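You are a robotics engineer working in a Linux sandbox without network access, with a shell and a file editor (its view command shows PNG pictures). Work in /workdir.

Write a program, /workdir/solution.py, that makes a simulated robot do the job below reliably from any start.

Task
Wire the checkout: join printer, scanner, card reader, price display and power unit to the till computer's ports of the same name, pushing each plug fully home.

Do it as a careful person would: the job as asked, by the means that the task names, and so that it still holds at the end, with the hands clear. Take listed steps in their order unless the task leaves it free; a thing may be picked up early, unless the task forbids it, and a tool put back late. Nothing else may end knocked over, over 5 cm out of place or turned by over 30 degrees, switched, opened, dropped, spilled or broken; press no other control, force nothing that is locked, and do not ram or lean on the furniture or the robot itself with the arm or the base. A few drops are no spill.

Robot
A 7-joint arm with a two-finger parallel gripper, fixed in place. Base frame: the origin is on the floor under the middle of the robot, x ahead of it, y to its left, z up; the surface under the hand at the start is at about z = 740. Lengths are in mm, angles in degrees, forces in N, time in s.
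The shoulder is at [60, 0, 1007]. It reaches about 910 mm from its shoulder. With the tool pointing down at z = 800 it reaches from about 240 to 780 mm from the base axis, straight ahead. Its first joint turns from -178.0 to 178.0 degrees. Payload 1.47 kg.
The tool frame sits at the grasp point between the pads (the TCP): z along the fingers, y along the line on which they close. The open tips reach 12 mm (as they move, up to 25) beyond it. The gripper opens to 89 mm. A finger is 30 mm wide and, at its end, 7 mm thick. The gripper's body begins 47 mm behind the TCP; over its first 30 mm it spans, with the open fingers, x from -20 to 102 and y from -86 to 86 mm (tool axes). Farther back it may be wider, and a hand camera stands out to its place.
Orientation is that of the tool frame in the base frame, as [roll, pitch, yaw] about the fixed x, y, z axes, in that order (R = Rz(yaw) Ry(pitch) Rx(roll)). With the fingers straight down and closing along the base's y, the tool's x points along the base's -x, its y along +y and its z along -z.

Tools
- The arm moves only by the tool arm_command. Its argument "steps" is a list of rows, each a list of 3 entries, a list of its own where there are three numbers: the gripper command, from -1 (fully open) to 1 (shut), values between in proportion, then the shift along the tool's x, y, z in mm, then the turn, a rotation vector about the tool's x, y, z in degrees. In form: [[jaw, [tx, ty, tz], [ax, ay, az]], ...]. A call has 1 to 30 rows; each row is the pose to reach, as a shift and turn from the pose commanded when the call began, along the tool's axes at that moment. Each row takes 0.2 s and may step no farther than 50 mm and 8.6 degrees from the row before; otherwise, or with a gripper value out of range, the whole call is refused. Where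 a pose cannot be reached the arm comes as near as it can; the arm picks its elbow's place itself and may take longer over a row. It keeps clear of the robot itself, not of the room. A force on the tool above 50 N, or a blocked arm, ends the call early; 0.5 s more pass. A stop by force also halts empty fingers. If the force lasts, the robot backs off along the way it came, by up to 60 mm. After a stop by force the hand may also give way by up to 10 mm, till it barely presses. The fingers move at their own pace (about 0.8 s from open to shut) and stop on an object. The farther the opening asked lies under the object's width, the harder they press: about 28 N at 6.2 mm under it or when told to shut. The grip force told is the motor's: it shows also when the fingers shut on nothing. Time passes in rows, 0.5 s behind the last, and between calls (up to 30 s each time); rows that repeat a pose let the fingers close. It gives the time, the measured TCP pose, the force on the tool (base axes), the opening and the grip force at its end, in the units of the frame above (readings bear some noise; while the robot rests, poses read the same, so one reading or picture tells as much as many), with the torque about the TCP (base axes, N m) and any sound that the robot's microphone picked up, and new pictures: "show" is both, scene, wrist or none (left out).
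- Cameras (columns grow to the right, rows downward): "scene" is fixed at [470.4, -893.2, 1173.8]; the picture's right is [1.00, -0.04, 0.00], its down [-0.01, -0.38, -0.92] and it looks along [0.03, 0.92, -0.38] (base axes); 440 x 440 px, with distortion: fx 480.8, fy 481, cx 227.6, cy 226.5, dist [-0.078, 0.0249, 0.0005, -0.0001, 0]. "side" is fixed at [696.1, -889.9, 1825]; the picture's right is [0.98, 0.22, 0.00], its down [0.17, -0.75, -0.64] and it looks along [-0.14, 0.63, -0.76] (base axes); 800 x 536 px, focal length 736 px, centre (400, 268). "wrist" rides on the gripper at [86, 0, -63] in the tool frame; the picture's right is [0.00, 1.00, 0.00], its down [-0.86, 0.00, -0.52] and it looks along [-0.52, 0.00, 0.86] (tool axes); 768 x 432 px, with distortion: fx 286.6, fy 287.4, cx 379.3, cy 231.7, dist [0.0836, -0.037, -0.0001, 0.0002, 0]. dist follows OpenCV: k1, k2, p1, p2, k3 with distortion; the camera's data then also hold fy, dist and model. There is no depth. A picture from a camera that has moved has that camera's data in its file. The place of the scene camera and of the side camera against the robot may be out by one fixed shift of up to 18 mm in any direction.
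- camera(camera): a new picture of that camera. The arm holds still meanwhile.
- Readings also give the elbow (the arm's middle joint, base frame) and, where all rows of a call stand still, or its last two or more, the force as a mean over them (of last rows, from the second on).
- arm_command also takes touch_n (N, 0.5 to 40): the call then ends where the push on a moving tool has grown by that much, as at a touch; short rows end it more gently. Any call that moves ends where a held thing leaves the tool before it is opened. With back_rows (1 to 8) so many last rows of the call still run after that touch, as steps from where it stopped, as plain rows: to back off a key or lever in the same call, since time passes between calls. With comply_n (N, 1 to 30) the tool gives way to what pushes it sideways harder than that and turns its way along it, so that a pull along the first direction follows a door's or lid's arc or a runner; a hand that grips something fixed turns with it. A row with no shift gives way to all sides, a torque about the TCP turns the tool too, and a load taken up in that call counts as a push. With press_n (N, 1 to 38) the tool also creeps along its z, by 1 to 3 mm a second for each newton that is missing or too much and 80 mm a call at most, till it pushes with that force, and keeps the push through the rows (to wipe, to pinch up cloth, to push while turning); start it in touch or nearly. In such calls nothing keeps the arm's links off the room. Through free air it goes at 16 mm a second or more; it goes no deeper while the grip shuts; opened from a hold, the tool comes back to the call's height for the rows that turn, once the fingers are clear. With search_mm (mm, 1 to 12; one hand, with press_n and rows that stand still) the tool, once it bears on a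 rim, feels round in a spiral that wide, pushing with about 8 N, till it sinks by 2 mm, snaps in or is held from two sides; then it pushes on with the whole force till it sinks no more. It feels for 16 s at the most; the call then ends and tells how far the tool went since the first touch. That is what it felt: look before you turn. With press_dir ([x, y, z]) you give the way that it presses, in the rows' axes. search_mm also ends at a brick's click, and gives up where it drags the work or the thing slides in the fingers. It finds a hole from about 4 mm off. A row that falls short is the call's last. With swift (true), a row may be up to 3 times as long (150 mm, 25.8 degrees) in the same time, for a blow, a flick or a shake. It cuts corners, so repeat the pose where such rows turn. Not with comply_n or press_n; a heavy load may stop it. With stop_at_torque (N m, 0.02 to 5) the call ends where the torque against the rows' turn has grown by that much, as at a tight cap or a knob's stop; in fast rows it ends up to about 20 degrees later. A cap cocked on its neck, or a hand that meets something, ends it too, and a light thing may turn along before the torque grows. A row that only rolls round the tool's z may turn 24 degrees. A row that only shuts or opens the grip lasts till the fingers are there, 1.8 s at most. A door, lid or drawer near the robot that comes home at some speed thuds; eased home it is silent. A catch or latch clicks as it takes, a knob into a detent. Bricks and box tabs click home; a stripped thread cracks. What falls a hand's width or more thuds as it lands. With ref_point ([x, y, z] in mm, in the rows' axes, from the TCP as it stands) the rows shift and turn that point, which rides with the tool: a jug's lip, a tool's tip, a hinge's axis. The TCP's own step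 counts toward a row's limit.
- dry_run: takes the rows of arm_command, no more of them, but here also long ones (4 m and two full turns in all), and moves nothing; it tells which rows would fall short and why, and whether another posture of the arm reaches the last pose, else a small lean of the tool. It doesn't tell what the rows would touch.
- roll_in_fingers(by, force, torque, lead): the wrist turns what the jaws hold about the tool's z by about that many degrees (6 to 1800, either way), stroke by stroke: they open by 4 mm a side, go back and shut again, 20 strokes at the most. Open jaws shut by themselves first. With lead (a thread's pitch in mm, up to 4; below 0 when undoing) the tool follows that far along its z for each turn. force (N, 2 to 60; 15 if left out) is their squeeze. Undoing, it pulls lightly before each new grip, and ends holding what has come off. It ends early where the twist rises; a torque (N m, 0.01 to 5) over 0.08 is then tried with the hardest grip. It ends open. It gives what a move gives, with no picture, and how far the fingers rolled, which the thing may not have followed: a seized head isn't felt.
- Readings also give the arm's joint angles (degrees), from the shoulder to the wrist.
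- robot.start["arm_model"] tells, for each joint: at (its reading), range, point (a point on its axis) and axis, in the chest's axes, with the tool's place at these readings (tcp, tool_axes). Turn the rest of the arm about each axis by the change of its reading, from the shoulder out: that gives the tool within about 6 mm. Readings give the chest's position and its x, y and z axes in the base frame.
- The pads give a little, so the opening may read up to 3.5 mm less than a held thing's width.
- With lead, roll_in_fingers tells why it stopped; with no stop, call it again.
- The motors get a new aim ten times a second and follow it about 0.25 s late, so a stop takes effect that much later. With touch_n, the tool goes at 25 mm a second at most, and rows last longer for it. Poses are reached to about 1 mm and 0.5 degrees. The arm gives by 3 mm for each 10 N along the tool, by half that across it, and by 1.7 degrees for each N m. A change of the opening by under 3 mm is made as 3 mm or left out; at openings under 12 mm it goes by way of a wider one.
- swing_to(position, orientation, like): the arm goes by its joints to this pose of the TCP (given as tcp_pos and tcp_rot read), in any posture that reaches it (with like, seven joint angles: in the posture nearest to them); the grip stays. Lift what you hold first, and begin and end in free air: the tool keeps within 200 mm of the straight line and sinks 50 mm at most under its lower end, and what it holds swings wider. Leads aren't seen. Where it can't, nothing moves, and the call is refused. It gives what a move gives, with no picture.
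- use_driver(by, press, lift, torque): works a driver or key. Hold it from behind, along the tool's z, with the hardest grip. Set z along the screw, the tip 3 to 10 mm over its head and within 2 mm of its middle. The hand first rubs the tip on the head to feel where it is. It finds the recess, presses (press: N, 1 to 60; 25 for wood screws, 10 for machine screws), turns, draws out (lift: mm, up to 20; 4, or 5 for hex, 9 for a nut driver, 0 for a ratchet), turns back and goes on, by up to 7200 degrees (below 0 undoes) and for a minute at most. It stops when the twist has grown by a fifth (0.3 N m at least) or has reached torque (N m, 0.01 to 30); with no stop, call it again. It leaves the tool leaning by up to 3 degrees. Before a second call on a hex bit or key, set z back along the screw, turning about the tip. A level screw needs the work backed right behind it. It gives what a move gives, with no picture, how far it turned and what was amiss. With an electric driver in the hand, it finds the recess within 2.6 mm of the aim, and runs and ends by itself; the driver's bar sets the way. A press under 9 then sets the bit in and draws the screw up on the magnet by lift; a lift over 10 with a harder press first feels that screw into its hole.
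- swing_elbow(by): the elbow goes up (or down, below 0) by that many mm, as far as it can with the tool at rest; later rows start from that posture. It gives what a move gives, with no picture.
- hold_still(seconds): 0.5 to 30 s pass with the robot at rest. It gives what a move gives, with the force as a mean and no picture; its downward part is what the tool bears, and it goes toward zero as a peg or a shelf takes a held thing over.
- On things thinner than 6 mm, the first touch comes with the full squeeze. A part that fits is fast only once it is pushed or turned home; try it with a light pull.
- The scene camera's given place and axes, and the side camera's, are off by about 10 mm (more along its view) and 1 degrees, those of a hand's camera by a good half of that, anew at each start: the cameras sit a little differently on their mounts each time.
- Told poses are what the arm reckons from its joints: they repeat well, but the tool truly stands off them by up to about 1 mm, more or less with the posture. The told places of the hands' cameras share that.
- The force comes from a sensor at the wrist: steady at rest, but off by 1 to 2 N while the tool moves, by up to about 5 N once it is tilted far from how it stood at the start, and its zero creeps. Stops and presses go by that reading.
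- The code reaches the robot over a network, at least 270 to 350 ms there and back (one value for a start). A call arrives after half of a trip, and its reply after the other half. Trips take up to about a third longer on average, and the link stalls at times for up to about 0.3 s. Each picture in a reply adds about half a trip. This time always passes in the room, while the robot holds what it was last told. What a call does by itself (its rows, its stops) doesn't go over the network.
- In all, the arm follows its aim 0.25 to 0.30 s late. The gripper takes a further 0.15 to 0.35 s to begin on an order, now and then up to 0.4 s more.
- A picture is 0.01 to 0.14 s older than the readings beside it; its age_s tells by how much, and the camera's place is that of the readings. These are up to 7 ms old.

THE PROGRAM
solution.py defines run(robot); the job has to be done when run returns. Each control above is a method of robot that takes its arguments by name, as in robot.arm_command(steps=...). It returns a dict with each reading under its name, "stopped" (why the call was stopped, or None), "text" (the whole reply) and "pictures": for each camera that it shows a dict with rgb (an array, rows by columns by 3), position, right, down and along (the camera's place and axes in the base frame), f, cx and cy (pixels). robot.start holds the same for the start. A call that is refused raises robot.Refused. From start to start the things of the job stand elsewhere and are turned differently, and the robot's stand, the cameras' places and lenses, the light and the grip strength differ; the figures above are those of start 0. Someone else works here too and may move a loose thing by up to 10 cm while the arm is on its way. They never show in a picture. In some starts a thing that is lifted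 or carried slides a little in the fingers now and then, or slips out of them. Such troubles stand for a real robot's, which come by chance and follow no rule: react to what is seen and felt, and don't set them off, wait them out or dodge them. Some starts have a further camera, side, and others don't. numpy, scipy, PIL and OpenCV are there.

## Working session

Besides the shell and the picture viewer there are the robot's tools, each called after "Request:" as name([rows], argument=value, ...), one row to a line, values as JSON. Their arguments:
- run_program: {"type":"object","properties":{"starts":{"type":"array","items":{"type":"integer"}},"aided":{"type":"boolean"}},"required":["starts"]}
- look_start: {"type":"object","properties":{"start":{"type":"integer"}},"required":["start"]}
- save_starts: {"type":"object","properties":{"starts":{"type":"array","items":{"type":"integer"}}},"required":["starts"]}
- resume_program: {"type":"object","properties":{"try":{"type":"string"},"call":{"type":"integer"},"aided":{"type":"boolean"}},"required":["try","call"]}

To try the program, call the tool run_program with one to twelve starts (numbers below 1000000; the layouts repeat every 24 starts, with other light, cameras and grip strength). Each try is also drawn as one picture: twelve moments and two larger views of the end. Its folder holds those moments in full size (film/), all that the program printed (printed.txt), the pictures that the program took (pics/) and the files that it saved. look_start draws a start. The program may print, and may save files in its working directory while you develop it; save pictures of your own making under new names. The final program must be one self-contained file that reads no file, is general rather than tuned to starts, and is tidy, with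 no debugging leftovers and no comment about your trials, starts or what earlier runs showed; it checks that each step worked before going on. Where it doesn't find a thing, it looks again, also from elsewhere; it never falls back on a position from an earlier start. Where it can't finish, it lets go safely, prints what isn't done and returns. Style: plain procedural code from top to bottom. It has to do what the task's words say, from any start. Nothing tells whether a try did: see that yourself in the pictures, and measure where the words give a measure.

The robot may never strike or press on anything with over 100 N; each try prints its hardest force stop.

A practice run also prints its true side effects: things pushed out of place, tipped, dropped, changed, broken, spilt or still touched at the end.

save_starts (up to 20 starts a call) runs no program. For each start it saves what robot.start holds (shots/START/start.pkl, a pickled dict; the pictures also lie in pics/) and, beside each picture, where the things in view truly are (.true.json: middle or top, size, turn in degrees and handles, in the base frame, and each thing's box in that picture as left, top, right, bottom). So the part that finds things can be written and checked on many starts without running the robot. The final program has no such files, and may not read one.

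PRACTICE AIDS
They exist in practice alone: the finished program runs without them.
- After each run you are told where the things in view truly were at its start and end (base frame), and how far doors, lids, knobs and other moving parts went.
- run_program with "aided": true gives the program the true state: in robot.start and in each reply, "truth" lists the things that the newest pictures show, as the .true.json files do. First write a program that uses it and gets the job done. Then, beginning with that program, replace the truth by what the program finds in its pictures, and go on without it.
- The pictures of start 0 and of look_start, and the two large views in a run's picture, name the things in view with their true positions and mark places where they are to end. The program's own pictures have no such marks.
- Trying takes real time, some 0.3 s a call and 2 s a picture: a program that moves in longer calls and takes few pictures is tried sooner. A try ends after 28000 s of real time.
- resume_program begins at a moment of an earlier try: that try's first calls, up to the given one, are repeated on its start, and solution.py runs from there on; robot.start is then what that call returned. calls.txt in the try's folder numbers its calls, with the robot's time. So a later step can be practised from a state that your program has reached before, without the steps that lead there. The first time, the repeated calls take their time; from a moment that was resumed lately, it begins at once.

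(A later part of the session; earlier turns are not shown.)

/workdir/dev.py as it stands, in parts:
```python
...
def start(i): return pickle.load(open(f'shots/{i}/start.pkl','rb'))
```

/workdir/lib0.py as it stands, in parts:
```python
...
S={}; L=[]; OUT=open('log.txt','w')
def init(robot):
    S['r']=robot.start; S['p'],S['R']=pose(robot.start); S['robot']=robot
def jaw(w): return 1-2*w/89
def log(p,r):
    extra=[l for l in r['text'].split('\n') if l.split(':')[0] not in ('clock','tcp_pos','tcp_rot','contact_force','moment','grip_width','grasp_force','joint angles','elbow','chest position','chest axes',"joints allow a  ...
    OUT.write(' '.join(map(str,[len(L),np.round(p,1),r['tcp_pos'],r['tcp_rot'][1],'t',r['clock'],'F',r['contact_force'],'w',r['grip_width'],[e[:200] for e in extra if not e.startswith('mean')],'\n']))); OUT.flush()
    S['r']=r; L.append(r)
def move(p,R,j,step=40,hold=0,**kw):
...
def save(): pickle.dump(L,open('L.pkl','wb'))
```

View /workdir/tmp/a.png

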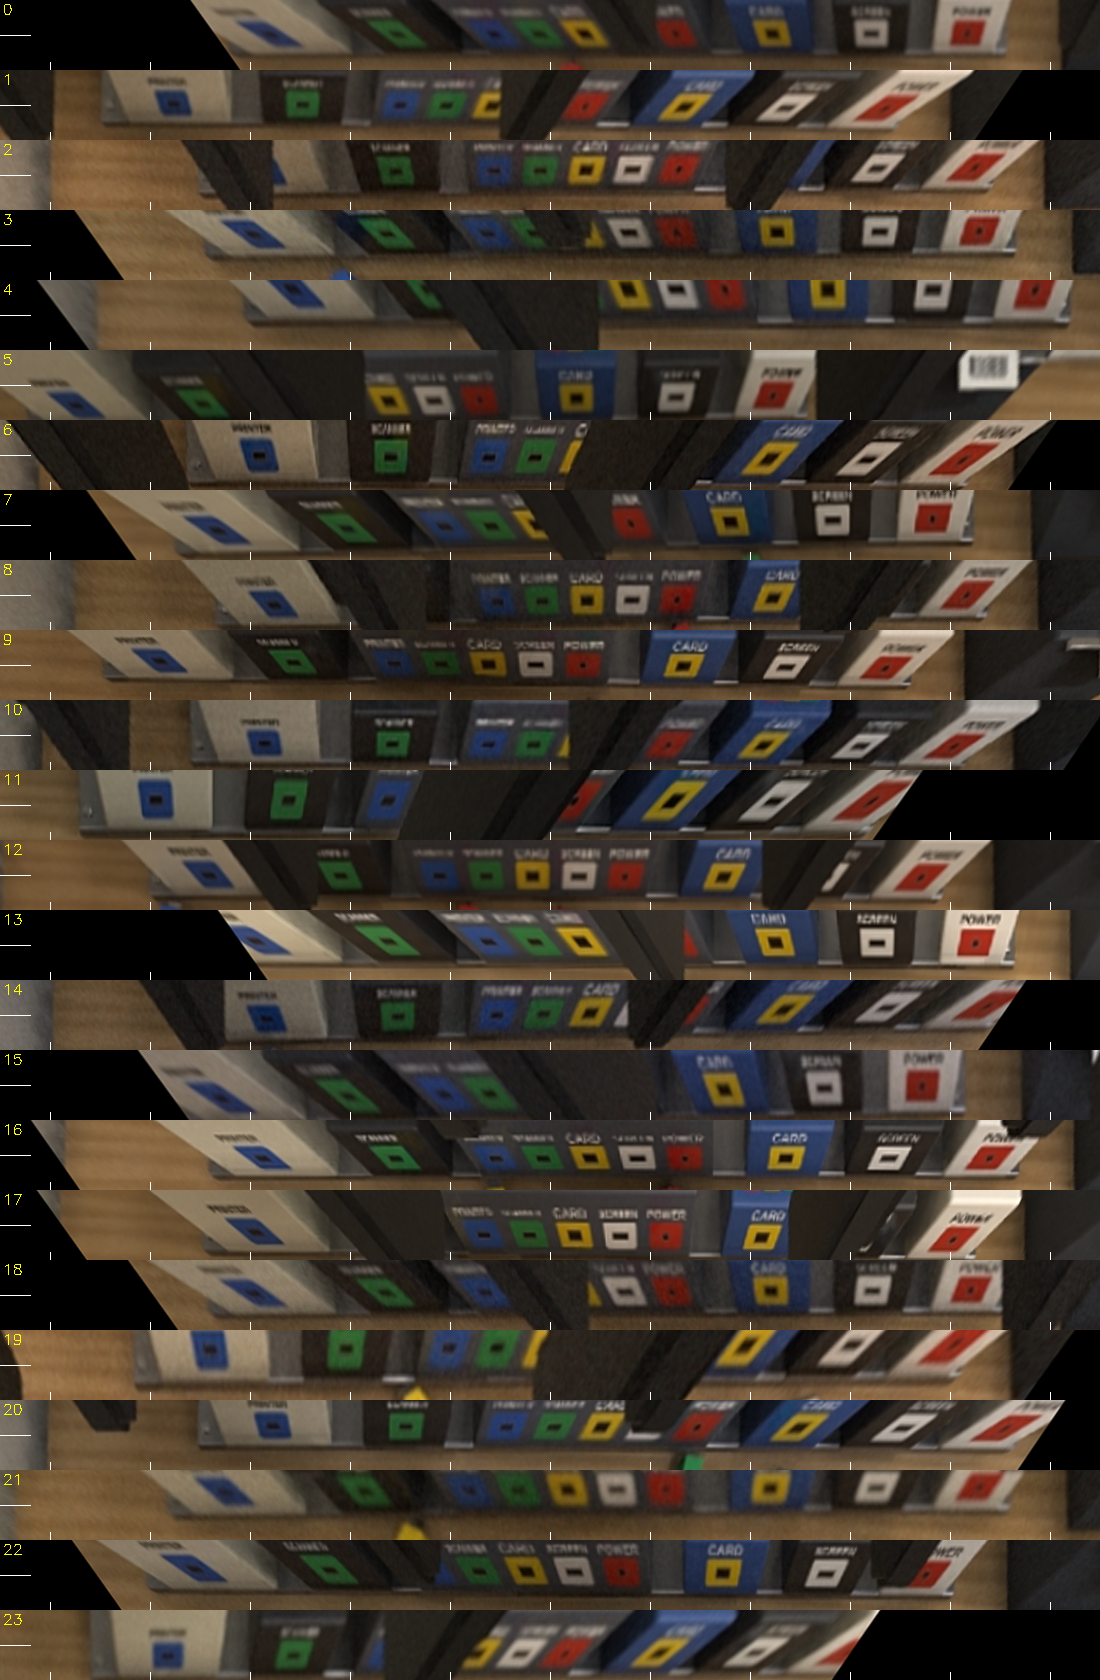

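```bash
cd /workdir; cat > ik0.py <<'EOF'
from dev import *
st=start(0); M=st['arm_model']; chest=np.array(st['chest position'])
AX=np.array(M['axis']); AX/=np.linalg.norm(AX,axis=1)[:,None]; PT=np.array(M['point'])+chest; Q0=np.array(M['at']); RG=np.array(M['range'])
T0=np.array(M['tcp'])+chest; R0=Rot.from_matrix(np.array(M['tool_axes']).T).as_matrix()
def fk(q):
    R=np.eye(3); t=np.zeros(3); ax=[]; pts=[]
    for a,p,d in zip(AX,PT,np.radians(q-Q0)):
        ax.append(R@a); pts.append(R@p+t)
        Ri=cv2.Rodrigues(a*d)[0]
        t=t+R@(p-Ri@p); R=R@Ri
    P=R@T0+t; ax=np.array(ax); pts=np.array(pts)
    return P,R@R0,np.vstack([np.cross(ax,P-pts).T,ax.T*300]),pts
def hand(yaw=0, tilt=0):
    return (Rot.from_euler('z', yaw, degrees=True)*Rot.from_euler('y', -tilt, degrees=True)).as_matrix() @ np.diag([-1.,1,-1])
def ik(P,R,q,margin=5,it=60):
    q=np.array(q,float); lo,hi=RG[:,0]+margin,RG[:,1]-margin
    for _ in range(it):
        p,r,J,_p=fk(q)
        e=np.r_[P-p,300*cv2.Rodrigues(R@r.T)[0].ravel()]
        if np.linalg.norm(e)<0.3: break
        e*=min(1,40/np.linalg.norm(e))
        free=np.ones(7)
        for _ in range(2):
            Jf=J*free; d=np.degrees(Jf.T@np.linalg.solve(Jf@Jf.T+100*np.eye(6),e))
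            free*=~(((q+d<lo)&(d<0))|((q+d>hi)&(d>0)))
        q=np.clip(q+d,lo,hi)
    p,r,J,pts=fk(q)
    return q,np.linalg.norm(np.r_[P-p,300*cv2.Rodrigues(R@r.T)[0].ravel()]),pts
if __name__=='__main__':
    np.set_printoptions(suppress=True,linewidth=200)
    L=pickle.load(open('runs/003_start0/L.pkl','rb'))
    for r in L[6:9]: print(np.round(fk(np.array(r['joint angles']))[0],1),r['tcp_pos'])
    for tilt in (0,10,15,20,25,30):
        R=hand(0,tilt)
        for G in ([712,-484,769],[690,-420,769]):
            P=np.array(G)-R@[0,0,19]
            q,e,pts=ik(P,R,[-43,38,0,89,0,41,140]); print(tilt,G,np.round(q),round(e,1))
    for tilt in (15,25):
      for seed in ([0,30,0,100,0,40,170],[60,72,-77,97,82,63,140],[80,90,-100,97,100,63,140]):
        print('tilt',tilt,seed)
        for x in (540,690):
          for y in (-400,-200,0,200,400):
            s=''
            for yaw in (-70,-50,-35,-20,0,20,35,50,70):
                R=hand(yaw,tilt); P=np.array([x,y,747])-R@[0,0,19]
                sd=np.array(seed,float); sd[0]+=np.degrees(np.arctan2(y,x))
                q,e,pts=ik(P,R,sd); s+=' %4d/%4d/%3d'%(q[6],pts[3][2],q[5]) if e<1 else '      -       '
            if seed[0]==60: print(x,'%4d'%y,s)
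EOF
python3 ik0.py
```

```text
[690.1 299.6 799.4] [690.3, 299.4, 799.5]
[690.8 220.7 799.7] [690.5, 221.2, 799.2]
[690.3 140.5 801.2] [689.9, 140.2, 800.8]
0 [712, -484, 769] [-37.  71.  -0.  37.   0.  63. 143.] 71.8
0 [690, -420, 769] [-34.  77.  -0.  25.   0.  75. 146.] 25.3
10 [712, -484, 769] [-39.  75.   3.  32.   3.  61. 140.] 42.3
10 [690, -420, 769] [-37.  71.   4.  37.   2.  64. 143.] 0.2
15 [712, -484, 769] [-42.  76.  10.  30.   0.  59. 140.] 28.7
15 [690, -420, 769] [-39.  63.   6.  53.   4.  52. 141.] 0.3
20 [712, -484, 769] [-43.  80.  13.  25.   0.  58. 138.] 15.3
20 [690, -420, 769] [-42.  59.   9.  63.   7.  43. 137.] 0.3
25 [712, -484, 769] [-45.  80.  16.  27.   1.  55. 135.] 4.0
25 [690, -420, 769] [-45.  57.  12.  70.  10.  35. 133.] 0.0
30 [712, -484, 769] [-47.  73.  14.  42.  10.  44. 129.] 0.1
30 [690, -420, 769] [-49.  56.  16.  75.  13.  28. 128.] 0.0
tilt 15 [0, 30, 0, 100, 0, 40, 170]
tilt 15 [60, 72, -77, 97, 82, 63, 140]
540 -400       -         147/1069/ 60  130/1080/ 61  113/1088/ 63   93/1095/ 68   74/1096/ 73   62/1094/ 77   50/1090/ 81   34/1082/ 86
540 -200       -         160/1084/ 56  141/1098/ 56  123/1110/ 57  100/1124/ 61   80/1132/ 65   66/1135/ 69   53/1136/ 72   36/1134/ 76
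540    0   103/1188/-46      -         168/1087/ 56  148/1101/ 55  124/1120/ 56  100/1135/ 59   85/1143/ 62   70/1148/ 66   52/1150/ 70
540  200       -          95/1152/-51      -             -         154/1090/ 56  129/1108/ 56  112/1120/ 58   95/1128/ 61   76/1136/ 66
540  400       -             -             -             -             -         159/1064/ 59  141/1075/ 60  124/1085/ 61  102/1094/ 65
690 -400       -             -         155/1029/ 65  138/1034/ 66  118/1036/ 70  101/1029/ 76   94/1008/ 82      -             -       
690 -200       -             -         160/1053/ 61  142/1063/ 61  119/1074/ 64   99/1080/ 68   85/1081/ 72   72/1079/ 77   56/1072/ 82
690    0       -             -             -         160/1061/ 60  136/1076/ 60  113/1088/ 63   98/1093/ 67   84/1095/ 70   66/1094/ 76
690  200       -             -             -             -         160/1054/ 61  136/1067/ 62  120/1075/ 64  104/1080/ 67   85/1082/ 72
690  400       -             -             -             -             -         166/1026/ 65  149/1032/ 65  132/1036/ 67  113/1036/ 72
tilt 15 [80, 90, -100, 97, 100, 63, 140]
tilt 25 [0, 30, 0, 100, 0, 40, 170]
tilt 25 [60, 72, -77, 97, 82, 63, 140]
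540 -400       -         140/1067/ 49  120/1085/ 52  102/1099/ 57   82/1107/ 66   66/1105/ 75   56/1099/ 81   46/1089/ 87   34/1071/ 94
540 -200       -         157/1073/ 45  134/1094/ 46  113/1115/ 50   89/1135/ 58   70/1145/ 66   57/1146/ 72   46/1143/ 78   32/1135/ 84
540    0       -             -         167/1072/ 45  144/1095/ 44  114/1123/ 48   89/1145/ 56   73/1155/ 62   60/1160/ 68   44/1159/ 76
540  200       -             -             -             -         150/1082/ 45  120/1111/ 48  101/1129/ 53   84/1141/ 59   66/1148/ 68
540  400       -             -             -             -             -         154/1057/ 48  132/1077/ 49  113/1094/ 53   91/1107/ 61
690 -400       -         166/1019/ 52  145/1032/ 53  126/1043/ 56  106/1050/ 64   90/1043/ 73   82/1024/ 80      -             -       
690 -200       -             -         154/1047/ 49  133/1065/ 51  108/1084/ 57   88/1092/ 65   76/1092/ 72   65/1086/ 79   53/1070/ 87
690    0       -             -             -         155/1054/ 48  126/1080/ 51  102/1098/ 57   87/1105/ 64   74/1106/ 70   59/1100/ 79
690  200       -             -             -             -         155/1048/ 49  127/1072/ 52  109/1085/ 56   93/1092/ 63   76/1093/ 72
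690  400       -             -             -             -             -         159/1024/ 52  138/1038/ 54  120/1047/ 58  101/1050/ 66
tilt 25 [80, 90, -100, 97, 100, 63, 140]
```

```bash
cd /workdir; cat > solution.py <<'EOF'
import sys; sys.path.insert(0,'/workdir')
from lib0 import *
ROW={(422,-328):(713,-35),(383,261):(718,57),(258,-300):(738,-80),(356,-40):(700,163),(374,-273):(716,-35),(359,-292):(718,15)}
def view(target,yaw,tilt,dist,j,el=0):
    R=hand(yaw,tilt); a=np.radians(31+el)
    p=np.array(target)-R@(np.array([86,0,-64])+dist*np.array([-np.sin(a),0,np.cos(a)]))
    return move(p,R,j,show='wrist')
def run(robot):
    init(robot)
    X,Y=ROW[tuple(int(round(v)) for v in robot.start['tcp_pos'][:2])]
    s=1 if robot.start['joint angles'][6]>0 else -1
    r=robot.swing_to(position=[450,-100*s,950],orientation=[180,0,180],like=[60*s,60,-77*s,97,75*s,63,130*s]); log(np.zeros(3),r)
    S['p'],S['R']=np.array([450,-100*s,950.]),hand()
    move([380,-100*s,850],hand(),-1,show='wrist')
    for w in (60,34,19): move(S['p'],hand(),jaw(w),show='wrist')
    for y,yaw,tilt,d in ((0,0,20,260),(-200,0,20,260),(-200,0,20,170),(-200,-20,25,170),(-200,45,25,170),(-200,45,0,200),(-200,-20,0,200),(-200,10,35,170),(0,0,20,170),(0,50,20,170),(0,20,0,200)):
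        view([X,Y+y*s,769],yaw*s,tilt,d,-1,5)
    r=move([450,0,1000],hand(),-1,show='wrist')
    for t in r['truth']:
        if t['name'].endswith('plug') and t['centre'][1]*s<150 and t['centre'][0]<665:
            view(t['centre'],t['yaw']+90,15,170,jaw(34),5)
            if t['centre'][0]<640: view(t['centre'],t['yaw']+90+60*s,0,135,jaw(89),0)
            move(S['p']+[0,0,50],S['R'],jaw(34))
    save()
EOF
```

```text
(no output)
```

Request:
run_program(starts=[0,1,4,5], aided=true)

```text
start 0: the program ran to its end; ended at 80 s after 36 calls; force stops 0; side effects: none; picture: runs/007_start0/film.png
truly, at the start (base frame, mm): blue lead middle [473.0, 233.0, 743.0]; blue plug middle [599.0, 213.0, 746.0], turned -121.0 degrees; blue plug middle [550.0, 131.0, 746.0], turned -121.0 degrees; green lead middle [409.0, -72.0, 743.0]; green plug middle [528.0, -31.0, 747.0], turned -102.0 degrees; green plug middle [526.0, -127.0, 746.0], turned -92.0 degrees; yellow lead middle [538.0, -3.0, 743.0]; yellow plug middle [660.0, 45.0, 746.0], turned -82.0 degrees; yellow plug middle [657.0, -50.0, 746.0], turned -90.0 degrees; white lead middle [491.0, -415.0, 743.0]; white plug middle [563.0, -310.0, 746.0], turned -57.0 degrees; white plug middle [616.0, -390.0, 746.0], turned -57.0 degrees; red lead middle [559.0, 29.0, 744.0]; red plug middle [671.0, 90.0, 746.0], turned -83.0 degrees; red plug middle [684.0, -5.0, 746.0], turned -83.0 degrees; orange gum box middle [508.0, -560.0, 758.0], turned -92.0 degrees
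truly, at the end (base frame, mm): blue lead middle [473.0, 233.0, 743.0]; blue plug middle [599.0, 213.0, 746.0], turned -121.0 degrees; blue plug middle [550.0, 131.0, 746.0], turned -121.0 degrees; green lead middle [409.0, -72.0, 743.0]; green plug middle [528.0, -31.0, 747.0], turned -102.0 degrees; green plug middle [526.0, -127.0, 746.0], turned -92.0 degrees; yellow lead middle [538.0, -3.0, 743.0]; yellow plug middle [660.0, 45.0, 746.0], turned -82.0 degrees; yellow plug middle [657.0, -50.0, 746.0], turned -90.0 degrees; white lead middle [491.0, -415.0, 743.0]; white plug middle [563.0, -310.0, 746.0], turned -57.0 degrees; white plug middle [616.0, -390.0, 746.0], turned -57.0 degrees; red lead middle [559.0, 29.0, 744.0]; red plug middle [671.0, 90.0, 746.0], turned -83.0 degrees; red plug middle [684.0, -5.0, 746.0], turned -83.0 degrees; white gum box middle [610.0, -560.0, 758.0], turned -88.0 degrees

start 1: the program ran to its end; ended at 90 s after 38 calls; force stops 0; side effects: none; picture: runs/007_start1/film.png
truly, at the start (base frame, mm): blue lead middle [531.0, 372.0, 743.0]; blue plug middle [654.0, 409.0, 746.0], turned -95.0 degrees; blue plug middle [645.0, 313.0, 746.0], turned -95.0 degrees; green lead middle [434.0, -36.0, 743.0]; green plug middle [536.0, 43.0, 747.0], turned -71.0 degrees; green plug middle [561.0, -48.0, 746.0], turned -74.0 degrees; yellow lead middle [469.0, 146.0, 743.0]; yellow plug middle [573.0, 233.0, 746.0], turned -68.0 degrees; yellow plug middle [591.0, 139.0, 747.0], turned -66.0 degrees; white lead middle [473.0, -181.0, 743.0]; white plug middle [583.0, -115.0, 746.0], turned -81.0 degrees; white plug middle [598.0, -210.0, 746.0], turned -81.0 degrees; red lead middle [544.0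, 55.0, 743.0]; red plug middle [669.0, 86.0, 746.0], turned -96.0 degrees; red plug middle [656.0, -9.0, 746.0], turned -98.0 degrees
truly, at the end (base frame, mm): blue lead middle [531.0, 372.0, 743.0]; blue plug middle [654.0, 409.0, 746.0], turned -95.0 degrees; blue plug middle [645.0, 313.0, 746.0], turned -95.0 degrees; green lead middle [434.0, -36.0, 743.0]; green plug middle [536.0, 43.0, 747.0], turned -71.0 degrees; green plug middle [561.0, -48.0, 746.0], turned -74.0 degrees; yellow lead middle [469.0, 146.0, 743.0]; yellow plug middle [573.0, 233.0, 746.0], turned -68.0 degrees; yellow plug middle [591.0, 139.0, 747.0], turned -66.0 degrees; white lead middle [473.0, -181.0, 743.0]; white plug middle [583.0, -115.0, 746.0], turned -81.0 degrees; white plug middle [598.0, -210.0, 746.0], turned -81.0 degrees; red lead middle [544.0, 55.0, 743.0]; red plug middle [669.0, 86.0, 746.0], turned -96.0 degrees; red plug middle [656.0, -9.0, 746.0], turned -98.0 degrees

start 4: the program ran to its end; ended at 92 s after 39 calls; force stops 1, the hardest at 101 N; side effects: none; picture: runs/007_start4/film.png
truly, at the start (base frame, mm): blue lead middle [513.0, 227.0, 743.0]; blue plug middle [622.0, 295.0, 746.0], turned -80.0 degrees; blue plug middle [639.0, 201.0, 746.0], turned -80.0 degrees; green lead middle [414.0, -102.0, 743.0]; green plug middle [541.0, -83.0, 746.0], turned -104.0 degrees; green plug middle [518.0, -177.0, 746.0], turned -104.0 degrees; yellow lead middle [511.0, 68.0, 743.0]; yellow plug middle [623.0, 135.0, 746.0], turned -81.0 degrees; yellow plug middle [638.0, 40.0, 746.0], turned -81.0 degrees; white lead middle [416.0, -271.0, 743.0]; white plug middle [542.0, -254.0, 746.0], turned -104.0 degrees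; white plug middle [519.0, -347.0, 746.0], turned -104.0 degrees; red lead middle [541.0, -208.0, 745.0]; red plug middle [646.0, -137.0, 746.0], turned -81.0 degrees; red plug middle [661.0, -231.0, 746.0], turned -81.0 degrees
truly, at the end (base frame, mm): blue lead middle [513.0, 227.0, 743.0]; blue plug middle [622.0, 295.0, 746.0], turned -80.0 degrees; blue plug middle [639.0, 201.0, 746.0], turned -80.0 degrees; green lead middle [414.0, -102.0, 743.0]; green plug middle [541.0, -83.0, 746.0], turned -104.0 degrees; green plug middle [518.0, -177.0, 746.0], turned -104.0 degrees; yellow lead middle [511.0, 68.0, 743.0]; yellow plug middle [623.0, 135.0, 746.0], turned -81.0 degrees; yellow plug middle [638.0, 40.0, 746.0], turned -81.0 degrees; white lead middle [416.0, -271.0, 743.0]; white plug middle [542.0, -254.0, 746.0], turned -104.0 degrees; white plug middle [519.0, -347.0, 746.0], turned -104.0 degrees; red lead middle [541.0, -208.0, 745.0]; red plug middle [646.0, -137.0, 746.0], turned -81.0 degrees; red plug middle [661.0, -231.0, 746.0], turned -81.0 degrees; white gum box middle [610.0, -610.0, 758.0], turned -88.0 degrees

start 5: the program ran to its end; ended at 85 s after 35 calls; force stops 0; side effects: none; picture: runs/007_start5/film.png
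truly, at the start (base frame, mm): blue lead middle [437.0, 378.0, 744.0]; blue plug middle [550.0, 433.0, 746.0], turned -84.0 degrees; blue plug middle [560.0, 348.0, 747.0], turned -87.0 degrees; green lead middle [534.0, -5.0, 743.0]; green plug middle [652.0, 29.0, 746.0], turned -90.0 degrees; green plug middle [651.0, -65.0, 746.0], turned -103.0 degrees; yellow lead middle [547.0, 359.0, 743.0]; yellow plug middle [676.0, 366.0, 746.0], turned -108.0 degrees; yellow plug middle [646.0, 274.0, 746.0], turned -108.0 degrees; white lead middle [544.0, -128.0, 743.0]; white plug middle [674.0, -116.0, 746.0], turned -101.0 degrees; white plug middle [643.0, -205.0, 746.0], turned -111.0 degrees; red lead middle [513.0, 167.0, 743.0]; red plug middle [627.0, 225.0, 746.0], turned -85.0 degrees; red plug middle [636.0, 130.0, 746.0], turned -85.0 degrees
truly, at the end (base frame, mm): blue lead middle [437.0, 378.0, 744.0]; blue plug middle [550.0, 433.0, 746.0], turned -84.0 degrees; blue plug middle [560.0, 348.0, 747.0], turned -87.0 degrees; green lead middle [534.0, -5.0, 743.0]; green plug middle [652.0, 29.0, 746.0], turned -90.0 degrees; green plug middle [651.0, -65.0, 746.0], turned -103.0 degrees; yellow lead middle [547.0, 359.0, 743.0]; yellow plug middle [676.0, 366.0, 746.0], turned -108.0 degrees; yellow plug middle [646.0, 274.0, 746.0], turned -108.0 degrees; white lead middle [544.0, -128.0, 743.0]; white plug middle [674.0, -116.0, 746.0], turned -101.0 degrees; white plug middle [643.0, -205.0, 746.0], turned -111.0 degrees; red lead middle [513.0, 167.0, 743.0]; red plug middle [627.0, 225.0, 746.0], turned -85.0 degrees; red plug middle [636.0, 130.0, 746.0], turned -85.0 degrees
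```

```bash
cd /workdir; ls runs; cut -c1-150 runs/007_start0/log.txt | head -20
```

```text
003_start0
004_start0
005_start0
006_start0
007_start0
007_start1
007_start4
007_start5
0 [0. 0. 0.] [449.7, -100.0, 949.7] 0.0 t 3.6 F [-0.2, -0.4, 0.1] w 89.0 [] 
1 [ 380. -100.  850.] [379.4, -100.0, 849.7] 0.0 t 5.2 F [-0.2, -0.1, 0.0] w 89.0 [] 
2 [ 380. -100.  850.] [379.5, -100.0, 850.1] 0.0 t 7.0 F [0.0, -0.1, 0.2] w 60.2 [] 
3 [ 380. -100.  850.] [379.5, -100.0, 850.1] 0.0 t 8.8 F [0.1, 0.0, 0.2] w 33.9 [] 
4 [ 380. -100.  850.] [379.5, -100.0, 850.1] 0.0 t 10.3 F [0.0, -0.1, 0.2] w 18.9 [] 
5 [600.2 -35.  883.7] [600.5, -35.7, 883.2] 19.7 t 12.5 F [0.1, -0.4, 0.3] w 89.0 [] 
6 [ 600.2 -235.   883.7] [600.1, -234.7, 883.6] 19.7 t 14.6 F [0.2, -0.3, 0.2] w 89.0 [] 
7 [ 674.8 -235.   833.3] [674.5, -235.0, 833.2] 19.9 t 16.4 F [0.3, 0.1, 0.1] w 89.0 [] 
8 [ 671.9 -220.1  829.8] [672.1, -220.5, 830.6] 25.0 t 18.0 F [0.1, -0.5, 0.9] w 89.0 [] 
9 [ 682.1 -265.9  829.8] [682.0, -265.7, 830.0] 25.0 t 21.0 F [-0.5, -0.1, 0.4] w 89.0 [] 
10 [ 690.7 -257.3  866.8] [682.0, -264.8, 859.8] 0.7 t 22.7 F [-14.6, -5.0, -6.4] w 86.7 [] 
11 [ 683.3 -224.2  866.8] [683.0, -224.0, 867.1] 0.2 t 25.7 F [-0.2, -0.1, 0.0] w 89.0 [] 
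12 [ 660.2 -244.3  821.2] [660.2, -243.5, 821.0] 35.1 t 28.1 F [0.0, -0.5, 0.7] w 89.0 [] 
13 [674.8 -35.  833.3] [674.8, -36.0, 832.9] 20.0 t 30.2 F [-0.3, -0.3, 0.5] w 89.0 [] 
14 [688.4 -64.3 833.3] [688.5, -64.3, 833.4] 20.0 t 32.9 F [-0.5, -0.1, 0.3] w 89.0 [] 
15 [683.3 -45.8 866.8] [683.2, -46.3, 865.8] -0.2 t 35.1 F [0.2, -0.1, 0.3] w 89.0 [] 
16 [ 450.    0. 1000.] [449.6, 0.1, 1000.0] 0.4 t 37.4 F [-0.3, 0.2, 0.2] w 89.0 [] 
17 [522.2 147.7 813.4] [511.7, 127.1, 839.3] 12.8 t 40.0 F [0.3, -0.5, 0.6] w 33.9 ['out of reach, approached as far as the arm can: row 7 (row 7: joi
18 [564.4 139.  797.7] [553.6, 122.9, 821.6] -1.7 t 42.8 F [-0.3, -0.3, 0.1] w 89.0 [] 
19 [564.4 139.  847.7] [555.4, 122.1, 871.5] -1.4 t 44.7 F [-0.2, 0.1, 0.0] w 33.9 [] 
```

```bash
cd /workdir; grep -n -B1 "stopped in" runs/007_start4/log.txt | cut -c1-330; ls runs/007_start4/film; python3 -c "
import cv2; im=cv2.imread('runs/007_start4/film.png'); print(im.shape)"
```

```text
10-9 [ 707.1 -310.9  829.8] [702.1, -313.0, 829.1] 25.3 t 22.7 F [-17.9, 8.4, 1.9] w 87.9 [] 
11:10 [ 715.7 -302.3  866.8] [705.8, -318.6, 839.4] 13.4 t 24.6 F [-18.4, -2.2, -10.4] w 78.0 ['out of reach, approached as far as the arm can: row 4 (row 4: the arm is stretched; short by 5.0 mm and 3.0 degrees)', 'stops so far: 1, the hardest at 101 N', 'stopped in row 4: the force on the tool passed its limit at 101 N (the re
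00_0s.png
01_5s.png
02_16s.png
03_23s.png
04_30s.png
05_37s.png
06_51s.png
07_58s.png
08_65s.png
09_73s.png
10_87s.png
11_92s.png
(1000, 1280, 3)
```

View /workdir/runs/007_start4/film.png

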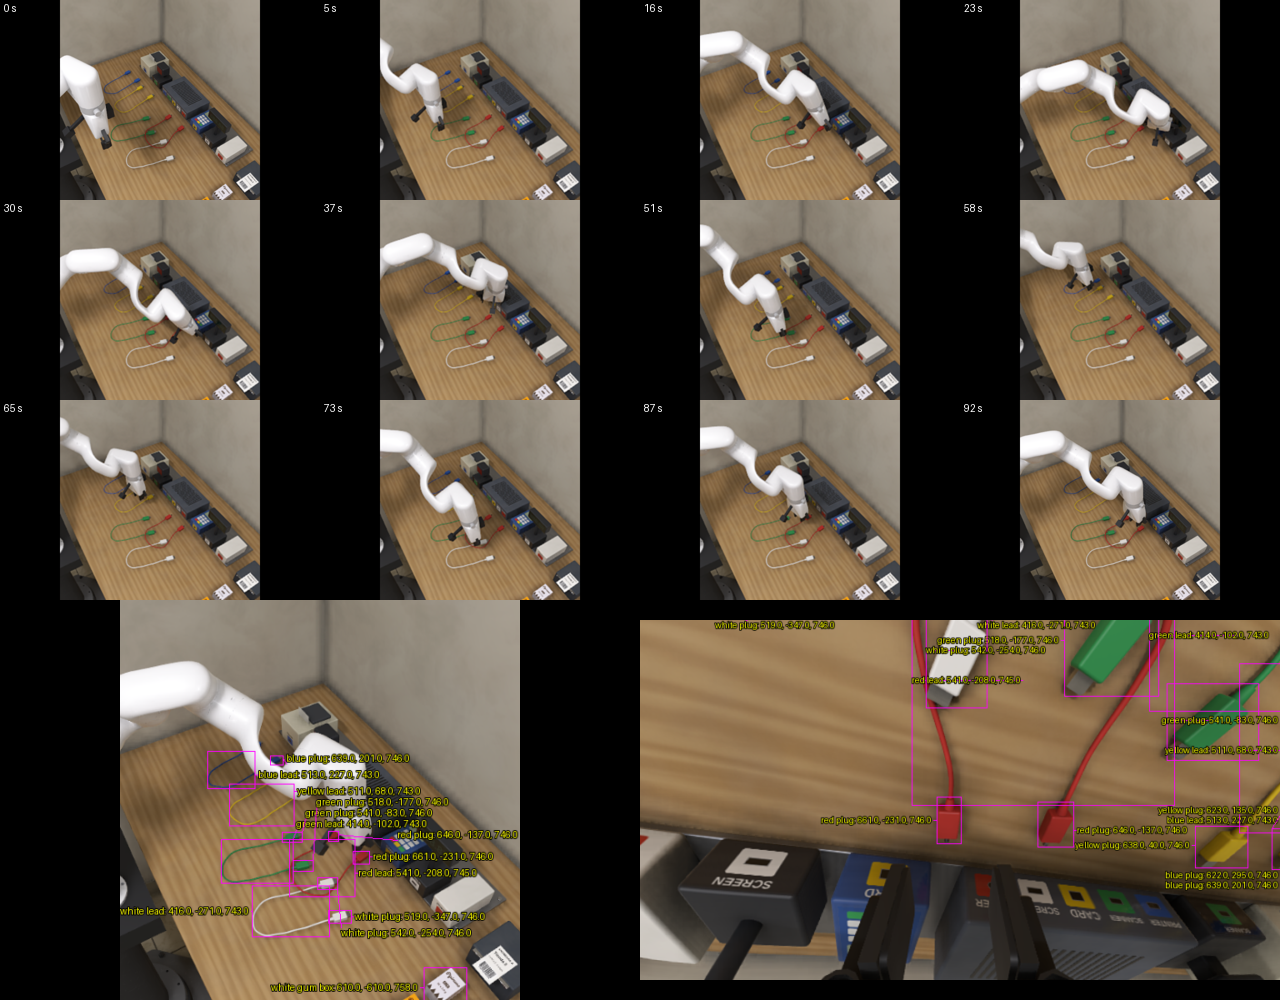

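```bash
cd /workdir; mkdir -p src; cat > src/a_base.py <<'EOF'
import cv2
import numpy as np
from scipy.optimize import least_squares
from scipy.spatial.transform import Rotation

TABLE_Z = 740.0
PORT_Z = 770.0
PATCH = np.array([16.0, 12.0])
HOLE = {"blue": (6.7, 2.7), "green": (6.7, 2.7), "yellow": (6.6, 4.6), "white": (7.8, 2.9), "red": (3.2, 3.2)}


def turn(axis, degrees):
    return Rotation.from_euler(axis, degrees, degrees=True).as_matrix()


def hand_axes(yaw, lean):
    """Tool axes for a hand that heads along yaw, with its wrist leaned back by lean."""
    return turn("z", yaw) @ turn("y", -lean) @ np.diag([-1.0, 1.0, -1.0])


def tool_pose(reply):
    return np.array(reply["tcp_pos"], float), turn("xyz", reply["tcp_rot"])


def camera_pose(picture, mount):
    axes = np.array([picture["right"], picture["down"], picture["along"]], float).T
    place = np.array(picture["position"], float) + axes @ mount[:3]
    return place, axes @ cv2.Rodrigues(np.radians(mount[3:]))[0]


def to_pixels(picture, local):
    """Pixels of points that are given in the camera's axes."""
    depth = np.maximum(local[..., 2], 1e-3)
    x, y = local[..., 0] / depth, local[..., 1] / depth
    k1, k2, p1, p2 = picture.get("dist", np.zeros(5))[:4]
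    r2 = np.minimum(x * x + y * y, 2.6)
    gain = 1 + k1 * r2 + k2 * r2 * r2
    u = x * gain + 2 * p1 * x * y + p2 * (r2 + 2 * x * x)
    v = y * gain + p1 * (r2 + 2 * y * y) + 2 * p2 * x * y
    return np.stack([picture["f"] * u + picture["cx"], picture.get("fy", picture["f"]) * v + picture["cy"]], -1)


def project(picture, mount, points):
    place, axes = camera_pose(picture, mount)
    return to_pixels(picture, (points - place) @ axes)


def sample(image, pixels, outside=0.0):
    pixels = np.clip(pixels, -1e4, 1e4).astype(np.float32)
    return cv2.remap(image, pixels[..., 0], pixels[..., 1], cv2.INTER_LINEAR, borderValue=(outside,) * 4)


def plane_points(middle, right, down, columns, rows):
    return middle + columns[None, :, None] * np.array(right) + rows[:, None, None] * np.array(down)
EOF
cat > src/b_ports.py <<'EOF'


def colour_name(rgb):
    hue, saturation, _ = cv2.cvtColor(np.float32([[rgb]]), cv2.COLOR_RGB2HSV)[0, 0]
    if 180 < hue < 280 and saturation > 0.25:
        return "blue"
    if saturation < 0.5 and not (70 < hue < 180 and saturation > 0.3):
        return "white"
    return "red" if hue < 24 or hue > 280 else "yellow" if hue < 65 else "green"


def ports_in_plane(picture, mount, x):
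    """Coloured patches with a dark hole on the upright plane at x, as (score, y, colour)."""
    ys, zs = np.arange(-650.0, 650.0), np.arange(-16.0, 17.0)
    points = plane_points(np.array([x, 0, PORT_Z]), [0, 1, 0], [0, 0, -1], ys, zs)
    strip = sample(picture["rgb"].astype(np.float32), project(picture, mount, points), np.nan)

    def mean(y0, y1, z0, z1):
        line = strip[16 + z0:17 + z1].mean(0)
        return np.mean([np.roll(line, -shift, 0) for shift in range(y0, y1 + 1)], 0)

    inner = [mean(-13, -10, -8, 8), mean(10, 13, -8, 8), mean(-11, 11, -10, -7), mean(-11, 11, 7, 10)]
    outer = [mean(-22, -19, -8, 8), mean(19, 22, -8, 8), mean(-11, 11, -16, -14), mean(-11, 11, 14, 16)]
    patch, hole = np.mean(inner, 0), mean(-1, 1, -1, 1)
    steps = [np.linalg.norm(a - b, axis=1) for a, b in zip(inner, outer)]
    uneven = np.mean([np.linalg.norm(a - patch, axis=1) for a in inner], 0)
    score = np.min(steps + [patch.max(1) - hole.max(1)], 0) - uneven
    score = np.nan_to_num(score / (np.linalg.norm(patch, axis=1) + 20))
    peaks = np.flatnonzero((score > 0.05) & (score == cv2.dilate(score[None], np.ones((1, 41)))[0]))
    return [(score[i], ys[i], colour_name(patch[i])) for i in peaks]


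def find_port_row(picture, mount):
    """The plane in which the picture shows most ports, and those ports."""
    planes = [(x, ports_in_plane(picture, mount, x)) for x in np.arange(620.0, 820.0, 2.0)]
    return max(planes, key=lambda plane: sum(port[0] for port in plane[1]))


def port_pixel(picture, mount, colour, place, reach):
    """Pixel of the middle of the port that lies within reach of place, or None."""
    step = 0.25
    ys, zs = np.arange(-26, 26.1, step), np.arange(-22, 22.1, step)
    place = np.array(place, float)
    image = picture["rgb"].astype(np.float32)
    for span in (reach, 1.5):
        crop = sample(image, project(picture, mount, plane_points(place, [0, 1, 0], [0, 0, 1], ys, zs)), np.nan)
        shifts = np.arange(-span, span + 0.01, 0.05)
        for axis, (along, across, lines) in enumerate(((ys, zs, crop), (zs, ys, crop.transpose(1, 0, 2)))):
            edges = []
            for half in (PATCH, HOLE[colour]):
                line = lines[np.abs(across) <= 0.75 * half[1 - axis]].mean(0)
                slope = np.linalg.norm(np.gradient(cv2.GaussianBlur(line, (1, 0), 0, sigmaY=2), axis=0), axis=1)
                edges += [np.interp(shifts + side * half[axis], along, slope) for side in (-1, 1)]
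            edges = np.array(edges)
            if np.isnan(edges).any():
                return None
            best = np.argmax(np.sqrt(edges).sum(0))
            if span < reach and (edges[:, best].min() < 0.35 or abs(shifts[best]) > 1.2):
                return None
            place[1 + axis] += shifts[best]
    return project(picture, mount, place)
EOF
cat > t_ports.py <<'EOF'
import time
from dev import start,pickle,glob
for f in sorted(glob.glob('src/[ab]*.py')): exec(open(f).read())
np.set_printoptions(suppress=True,linewidth=200,precision=2)
out={}
for s in (0,1,4,5):
    L=pickle.load(open(f'runs/007_start{s}/L.pkl','rb'))
    m=np.zeros(6); ports={}
    for k in (5,6):
        t=time.time(); x,ps=find_port_row(L[k]['pictures']['wrist'],m)
        print(s,k,x,[(round(float(a),2),int(b),c[0]) for a,b,c in ps],round(time.time()-t,2))
        for a,y,c in ps:
            if not any(cc==c and abs(y-p[1])<20 for (cc,_),p in ports.items()): ports[c,len(ports)]=np.array([x,y,PORT_Z])
    keys=list(ports); X=np.array([ports[k] for k in keys])
    views=[L[k]['pictures']['wrist'] for k in range(5,16) if np.linalg.norm(L[k]['contact_force'])<3]
    for it,reach in enumerate((7,4,3)):
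        obs=[]
        for v in views:
            for i,k in enumerate(keys):
                px=project(v,m,X[i])
                if not(40<px[0]<728 and 0<px[1]<290): continue
                o=port_pixel(v,m,k[0],X[i],reach)
                if o is not None: obs.append((v,i,o))
        def res(z): return np.r_[np.concatenate([project(v,z[:6],z[6+3*i:9+3*i])-o for v,i,o in obs]),z[:3]/20,(z[6:]-X.ravel())/50]
        r=least_squares(res,np.r_[m,X.ravel()],loss='cauchy',f_scale=0.7); m=r.x[:6]; X=r.x[6:].reshape(-1,3)
        e=np.linalg.norm(r.fun[:2*len(obs)].reshape(-1,2),axis=1)
        print(len(obs),m,np.percentile(e,[50,90,100]))
    o=np.argsort(X[:,1]); print(X[o].T)
    out[s]=m
pickle.dump(out,open('tmp/mounts.pkl','wb'))
EOF
python3 t_ports.py
```

```text
0 5 720.0 [(0.4, -320, 'w'), (0.55, -219, 'y'), (0.44, -123, 'r'), (0.39, -78, 'w'), (0.41, -29, 'y'), (0.25, 13, 'g'), (0.3, 60, 'b'), (0.4, 157, 'g'), (0.44, 283, 'b')] 0.56
0 6 720.0 [(0.53, -417, 'r'), (0.43, -320, 'w'), (0.5, -223, 'y'), (0.43, -123, 'r'), (0.46, -78, 'w'), (0.45, -32, 'y'), (0.27, 12, 'g'), (0.31, 57, 'b')] 0.57
46 [-4.63 -4.43 -8.77  0.02  0.37  0.02] [0.37 0.72 1.14]
51 [-4.71 -4.16 -8.58  0.04  0.37  0.01] [0.33 0.58 1.14]
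51 [-4.7  -4.18 -8.61  0.03  0.37  0.01] [0.32 0.6  1.24]
[[ 714.3   712.48  712.97  712.9   712.58  712.48  712.55  711.86  711.48  720.  ]
 [-422.19 -323.74 -223.91 -125.84  -79.7   -33.86   12.2    57.81  155.33  283.  ]
 [ 770.16  771.12  770.82  770.92  771.11  771.18  770.96  771.36  771.81  770.  ]]
1 5 714.0 [(0.25, -226, 'w'), (0.47, -122, 'y'), (0.44, -28, 'r'), (0.47, 18, 'w'), (0.45, 62, 'y'), (0.26, 107, 'g'), (0.26, 155, 'b'), (0.23, 246, 'g')] 0.55
1 6 714.0 [(0.3, -28, 'r'), (0.32, 21, 'w'), (0.42, 63, 'y'), (0.26, 112, 'g'), (0.31, 159, 'b'), (0.39, 255, 'g'), (0.33, 381, 'b')] 0.53
36 [-4.55 -0.4  -6.43  0.03  0.9  -0.49] [0.31 0.72 1.99]
47 [-4.41 -0.35 -6.07  0.02  0.9  -0.48] [0.28 0.55 1.07]
49 [-4.47 -0.28 -6.13  0.02  0.91 -0.48] [0.27 0.51 1.04]
[[ 713.43  712.46  712.95  713.21  713.03  713.09  713.26  713.69  714.1 ]
 [-226.75 -125.41  -27.83   18.02   63.97  109.89  155.81  253.74  383.87]
 [ 770.59  771.17  771.15  770.85  771.1   771.03  770.9   770.6   770.51]]
4 5 724.0 [(0.53, -295, 'y'), (0.41, -188, 'r'), (0.43, -136, 'w'), (0.4, -88, 'y'), (0.17, -38, 'g'), (0.2, 12, 'b'), (0.27, 121, 'g')] 0.35
4 6 726.0 [(0.57, -494, 'r'), (0.44, -386, 'w'), (0.41, -277, 'y'), (0.37, -168, 'r'), (0.46, -119, 'w'), (0.45, -69, 'y'), (0.25, -18, 'g')] 0.41
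14 [ 5.25 -4.06  9.3  -0.04 -0.28 -0.45] [0.   0.1  0.15]
22 [ 1.79 -3.98 11.48  0.3   0.19 -0.2 ] [0.14 0.28 0.38]
30 [ 1.71 -3.76 11.58  0.32  0.28 -0.2 ] [0.19 0.35 0.44]
[[ 728.06  726.    726.74  713.58  713.67  713.37  713.24  720.6   725.05  720.91  723.4 ]
 [-485.84 -386.   -287.   -175.61 -175.6  -129.58  -83.6   -36.02  -21.33   12.16  117.27]
 [ 760.81  770.    761.96  771.43  771.35  771.31  771.44  765.82  762.56  765.79  763.96]]
5 5 702.0 [(0.22, -116, 'w'), (0.53, -18, 'y'), (0.43, 74, 'r'), (0.45, 122, 'w'), (0.46, 163, 'y'), (0.27, 208, 'g'), (0.28, 254, 'b'), (0.3, 352, 'g'), (0.17, 474, 'b')] 0.34
5 6 702.0 [(0.34, 80, 'r'), (0.38, 123, 'w'), (0.47, 168, 'y'), (0.27, 216, 'g'), (0.32, 260, 'b'), (0.3, 353, 'g'), (0.26, 483, 'b')] 0.39
37 [-0.97  4.61  0.53 -0.33  0.36  0.26] [0.28 0.51 1.75]
50 [-0.39  5.02  1.3  -0.28  0.32  0.26] [0.22 0.49 0.79]
51 [-0.45  5.01  1.28 -0.29  0.33  0.27] [0.24 0.46 0.79]
[[ 706.04  713.68  711.91  712.24  712.14  711.96  711.94  711.56  711.43]
 [-115.49  -25.06   74.41  120.03  165.95  211.84  257.81  355.6   485.1 ]
 [ 775.2   770.17  770.98  770.56  770.66  770.56  770.63  770.66  770.54]]
```

```bash
cd /workdir; cat > t_fing.py <<'EOF'
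from dev import start,pickle,glob
for f in sorted(glob.glob('src/[ab]*.py')): exec(open(f).read())
np.set_printoptions(suppress=True,linewidth=200,precision=2)
M=pickle.load(open('tmp/mounts.pkl','rb'))
rows=[]
for s in (0,1,4,5):
    L=pickle.load(open(f'runs/007_start{s}/L.pkl','rb'))
    H=[]
    for r in L[1:16]:
        p,R=tool_pose(r); c,A=camera_pose(r['pictures']['wrist'],np.zeros(6)); H.append(np.r_[R.T@(c-p),Rotation.from_matrix(R.T@A).as_euler('xyz',degrees=True)])
    H=np.array(H); print(s,H.mean(0),H.std(0))
    if s not in (0,5): continue
    row=[]
    for k,tip in ((1,12),(3,24.2)):
        r=L[k]; p,R=tool_pose(r); pic=r['pictures']['wrist']; w=r['grip_width']/2
        pts=np.array([[x,y,z] for x,y,z in ((15,w,tip),(15,w+7,tip),(-15,w,tip),(15,w,tip-30),(-15,w,tip-30))])
        px=project(pic,M[s],p+pts@R.T)
        x0=int(px[0,0]-40);y0=int(px[0,1]-15); Z=4
        im=cv2.resize(np.clip(pic['rgb'][y0:y0+140,x0:x0+110,::-1].astype(float)**0.6*10,0,255).astype(np.uint8),None,fx=Z,fy=Z,interpolation=cv2.INTER_CUBIC)
        im=cv2.copyMakeBorder(im,0,560-im.shape[0],0,0,0)
        for q in px: cv2.circle(im,tuple(int(v) for v in (q-[x0,y0]+0.5)*Z),2,(0,0,255),-1)
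        row.append(im)
    rows+=row
cv2.imwrite('tmp/a.png',np.hstack(rows))
L=pickle.load(open(f'runs/007_start0/L.pkl','rb'))+pickle.load(open(f'runs/007_start1/L.pkl','rb'))
crops={}
for s in (0,1,4,5):
  L=pickle.load(open(f'runs/007_start{s}/L.pkl','rb'))
  for r in L[17:]:
    if 'wrist' not in r['pictures']: continue
    pic=r['pictures']['wrist']; c,A=camera_pose(pic,M[s])
    for t in r['truth']:
        if not t['name'].endswith('plug'): continue
        C=np.array(t['centre']); C[2]=746.5; px=project(pic,M[s],C); d=C-c
        if not(90<px[0]<680 and 60<px[1]<270): continue
        ax=turn('z',t['yaw']+90); side=abs(d@ax[:,1])/np.linalg.norm(d)
        sc=side/np.linalg.norm(d)
        if sc>crops.get(t['name'],(0,))[0]: crops[t['name']]=(sc,pic,M[s],C,ax)
row=[]
for n,(sc,pic,m,C,ax) in crops.items():
    px=project(pic,m,C); x0=int(px[0]-80);y0=int(px[1]-60); Z=4
    im=cv2.resize(np.clip(pic['rgb'][y0:y0+120,x0:x0+160,::-1]*1.3,0,255).astype(np.uint8),None,fx=Z,fy=Z,interpolation=cv2.INTER_CUBIC)
    for x in (-25,-18,18,25):
      for y in (-9.5,9.5):
        for z in (6.5,):
            q=project(pic,m,C+ax@[x,y,z]); cv2.circle(im,tuple(int(v) for v in (q-[x0,y0]+0.5)*Z),2,(255,0,255),-1)
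    row.append(im[::-1,::-1])
row.append(row[0]*0)
cv2.imwrite('tmp/b.png',np.vstack([np.hstack(row[:3]),np.hstack(row[3:6])]))
EOF
python3 t_fing.py
```

```text
0 [ 86.04   0.68 -64.49 -31.12   0.05  89.96] [0.41 0.12 0.26 0.04 0.04 0.04]
1 [ 85.32  -0.   -64.33 -31.11  -0.02  89.94] [0.28 0.22 0.28 0.03 0.02 0.02]
4 [ 85.46   0.5  -64.35 -31.12  -0.05  89.96] [0.3  0.21 0.2  0.03 0.03 0.03]
5 [ 86.34   0.13 -64.5  -31.11   0.02  90.05] [0.26 0.19 0.13 0.03 0.04 0.02]
```

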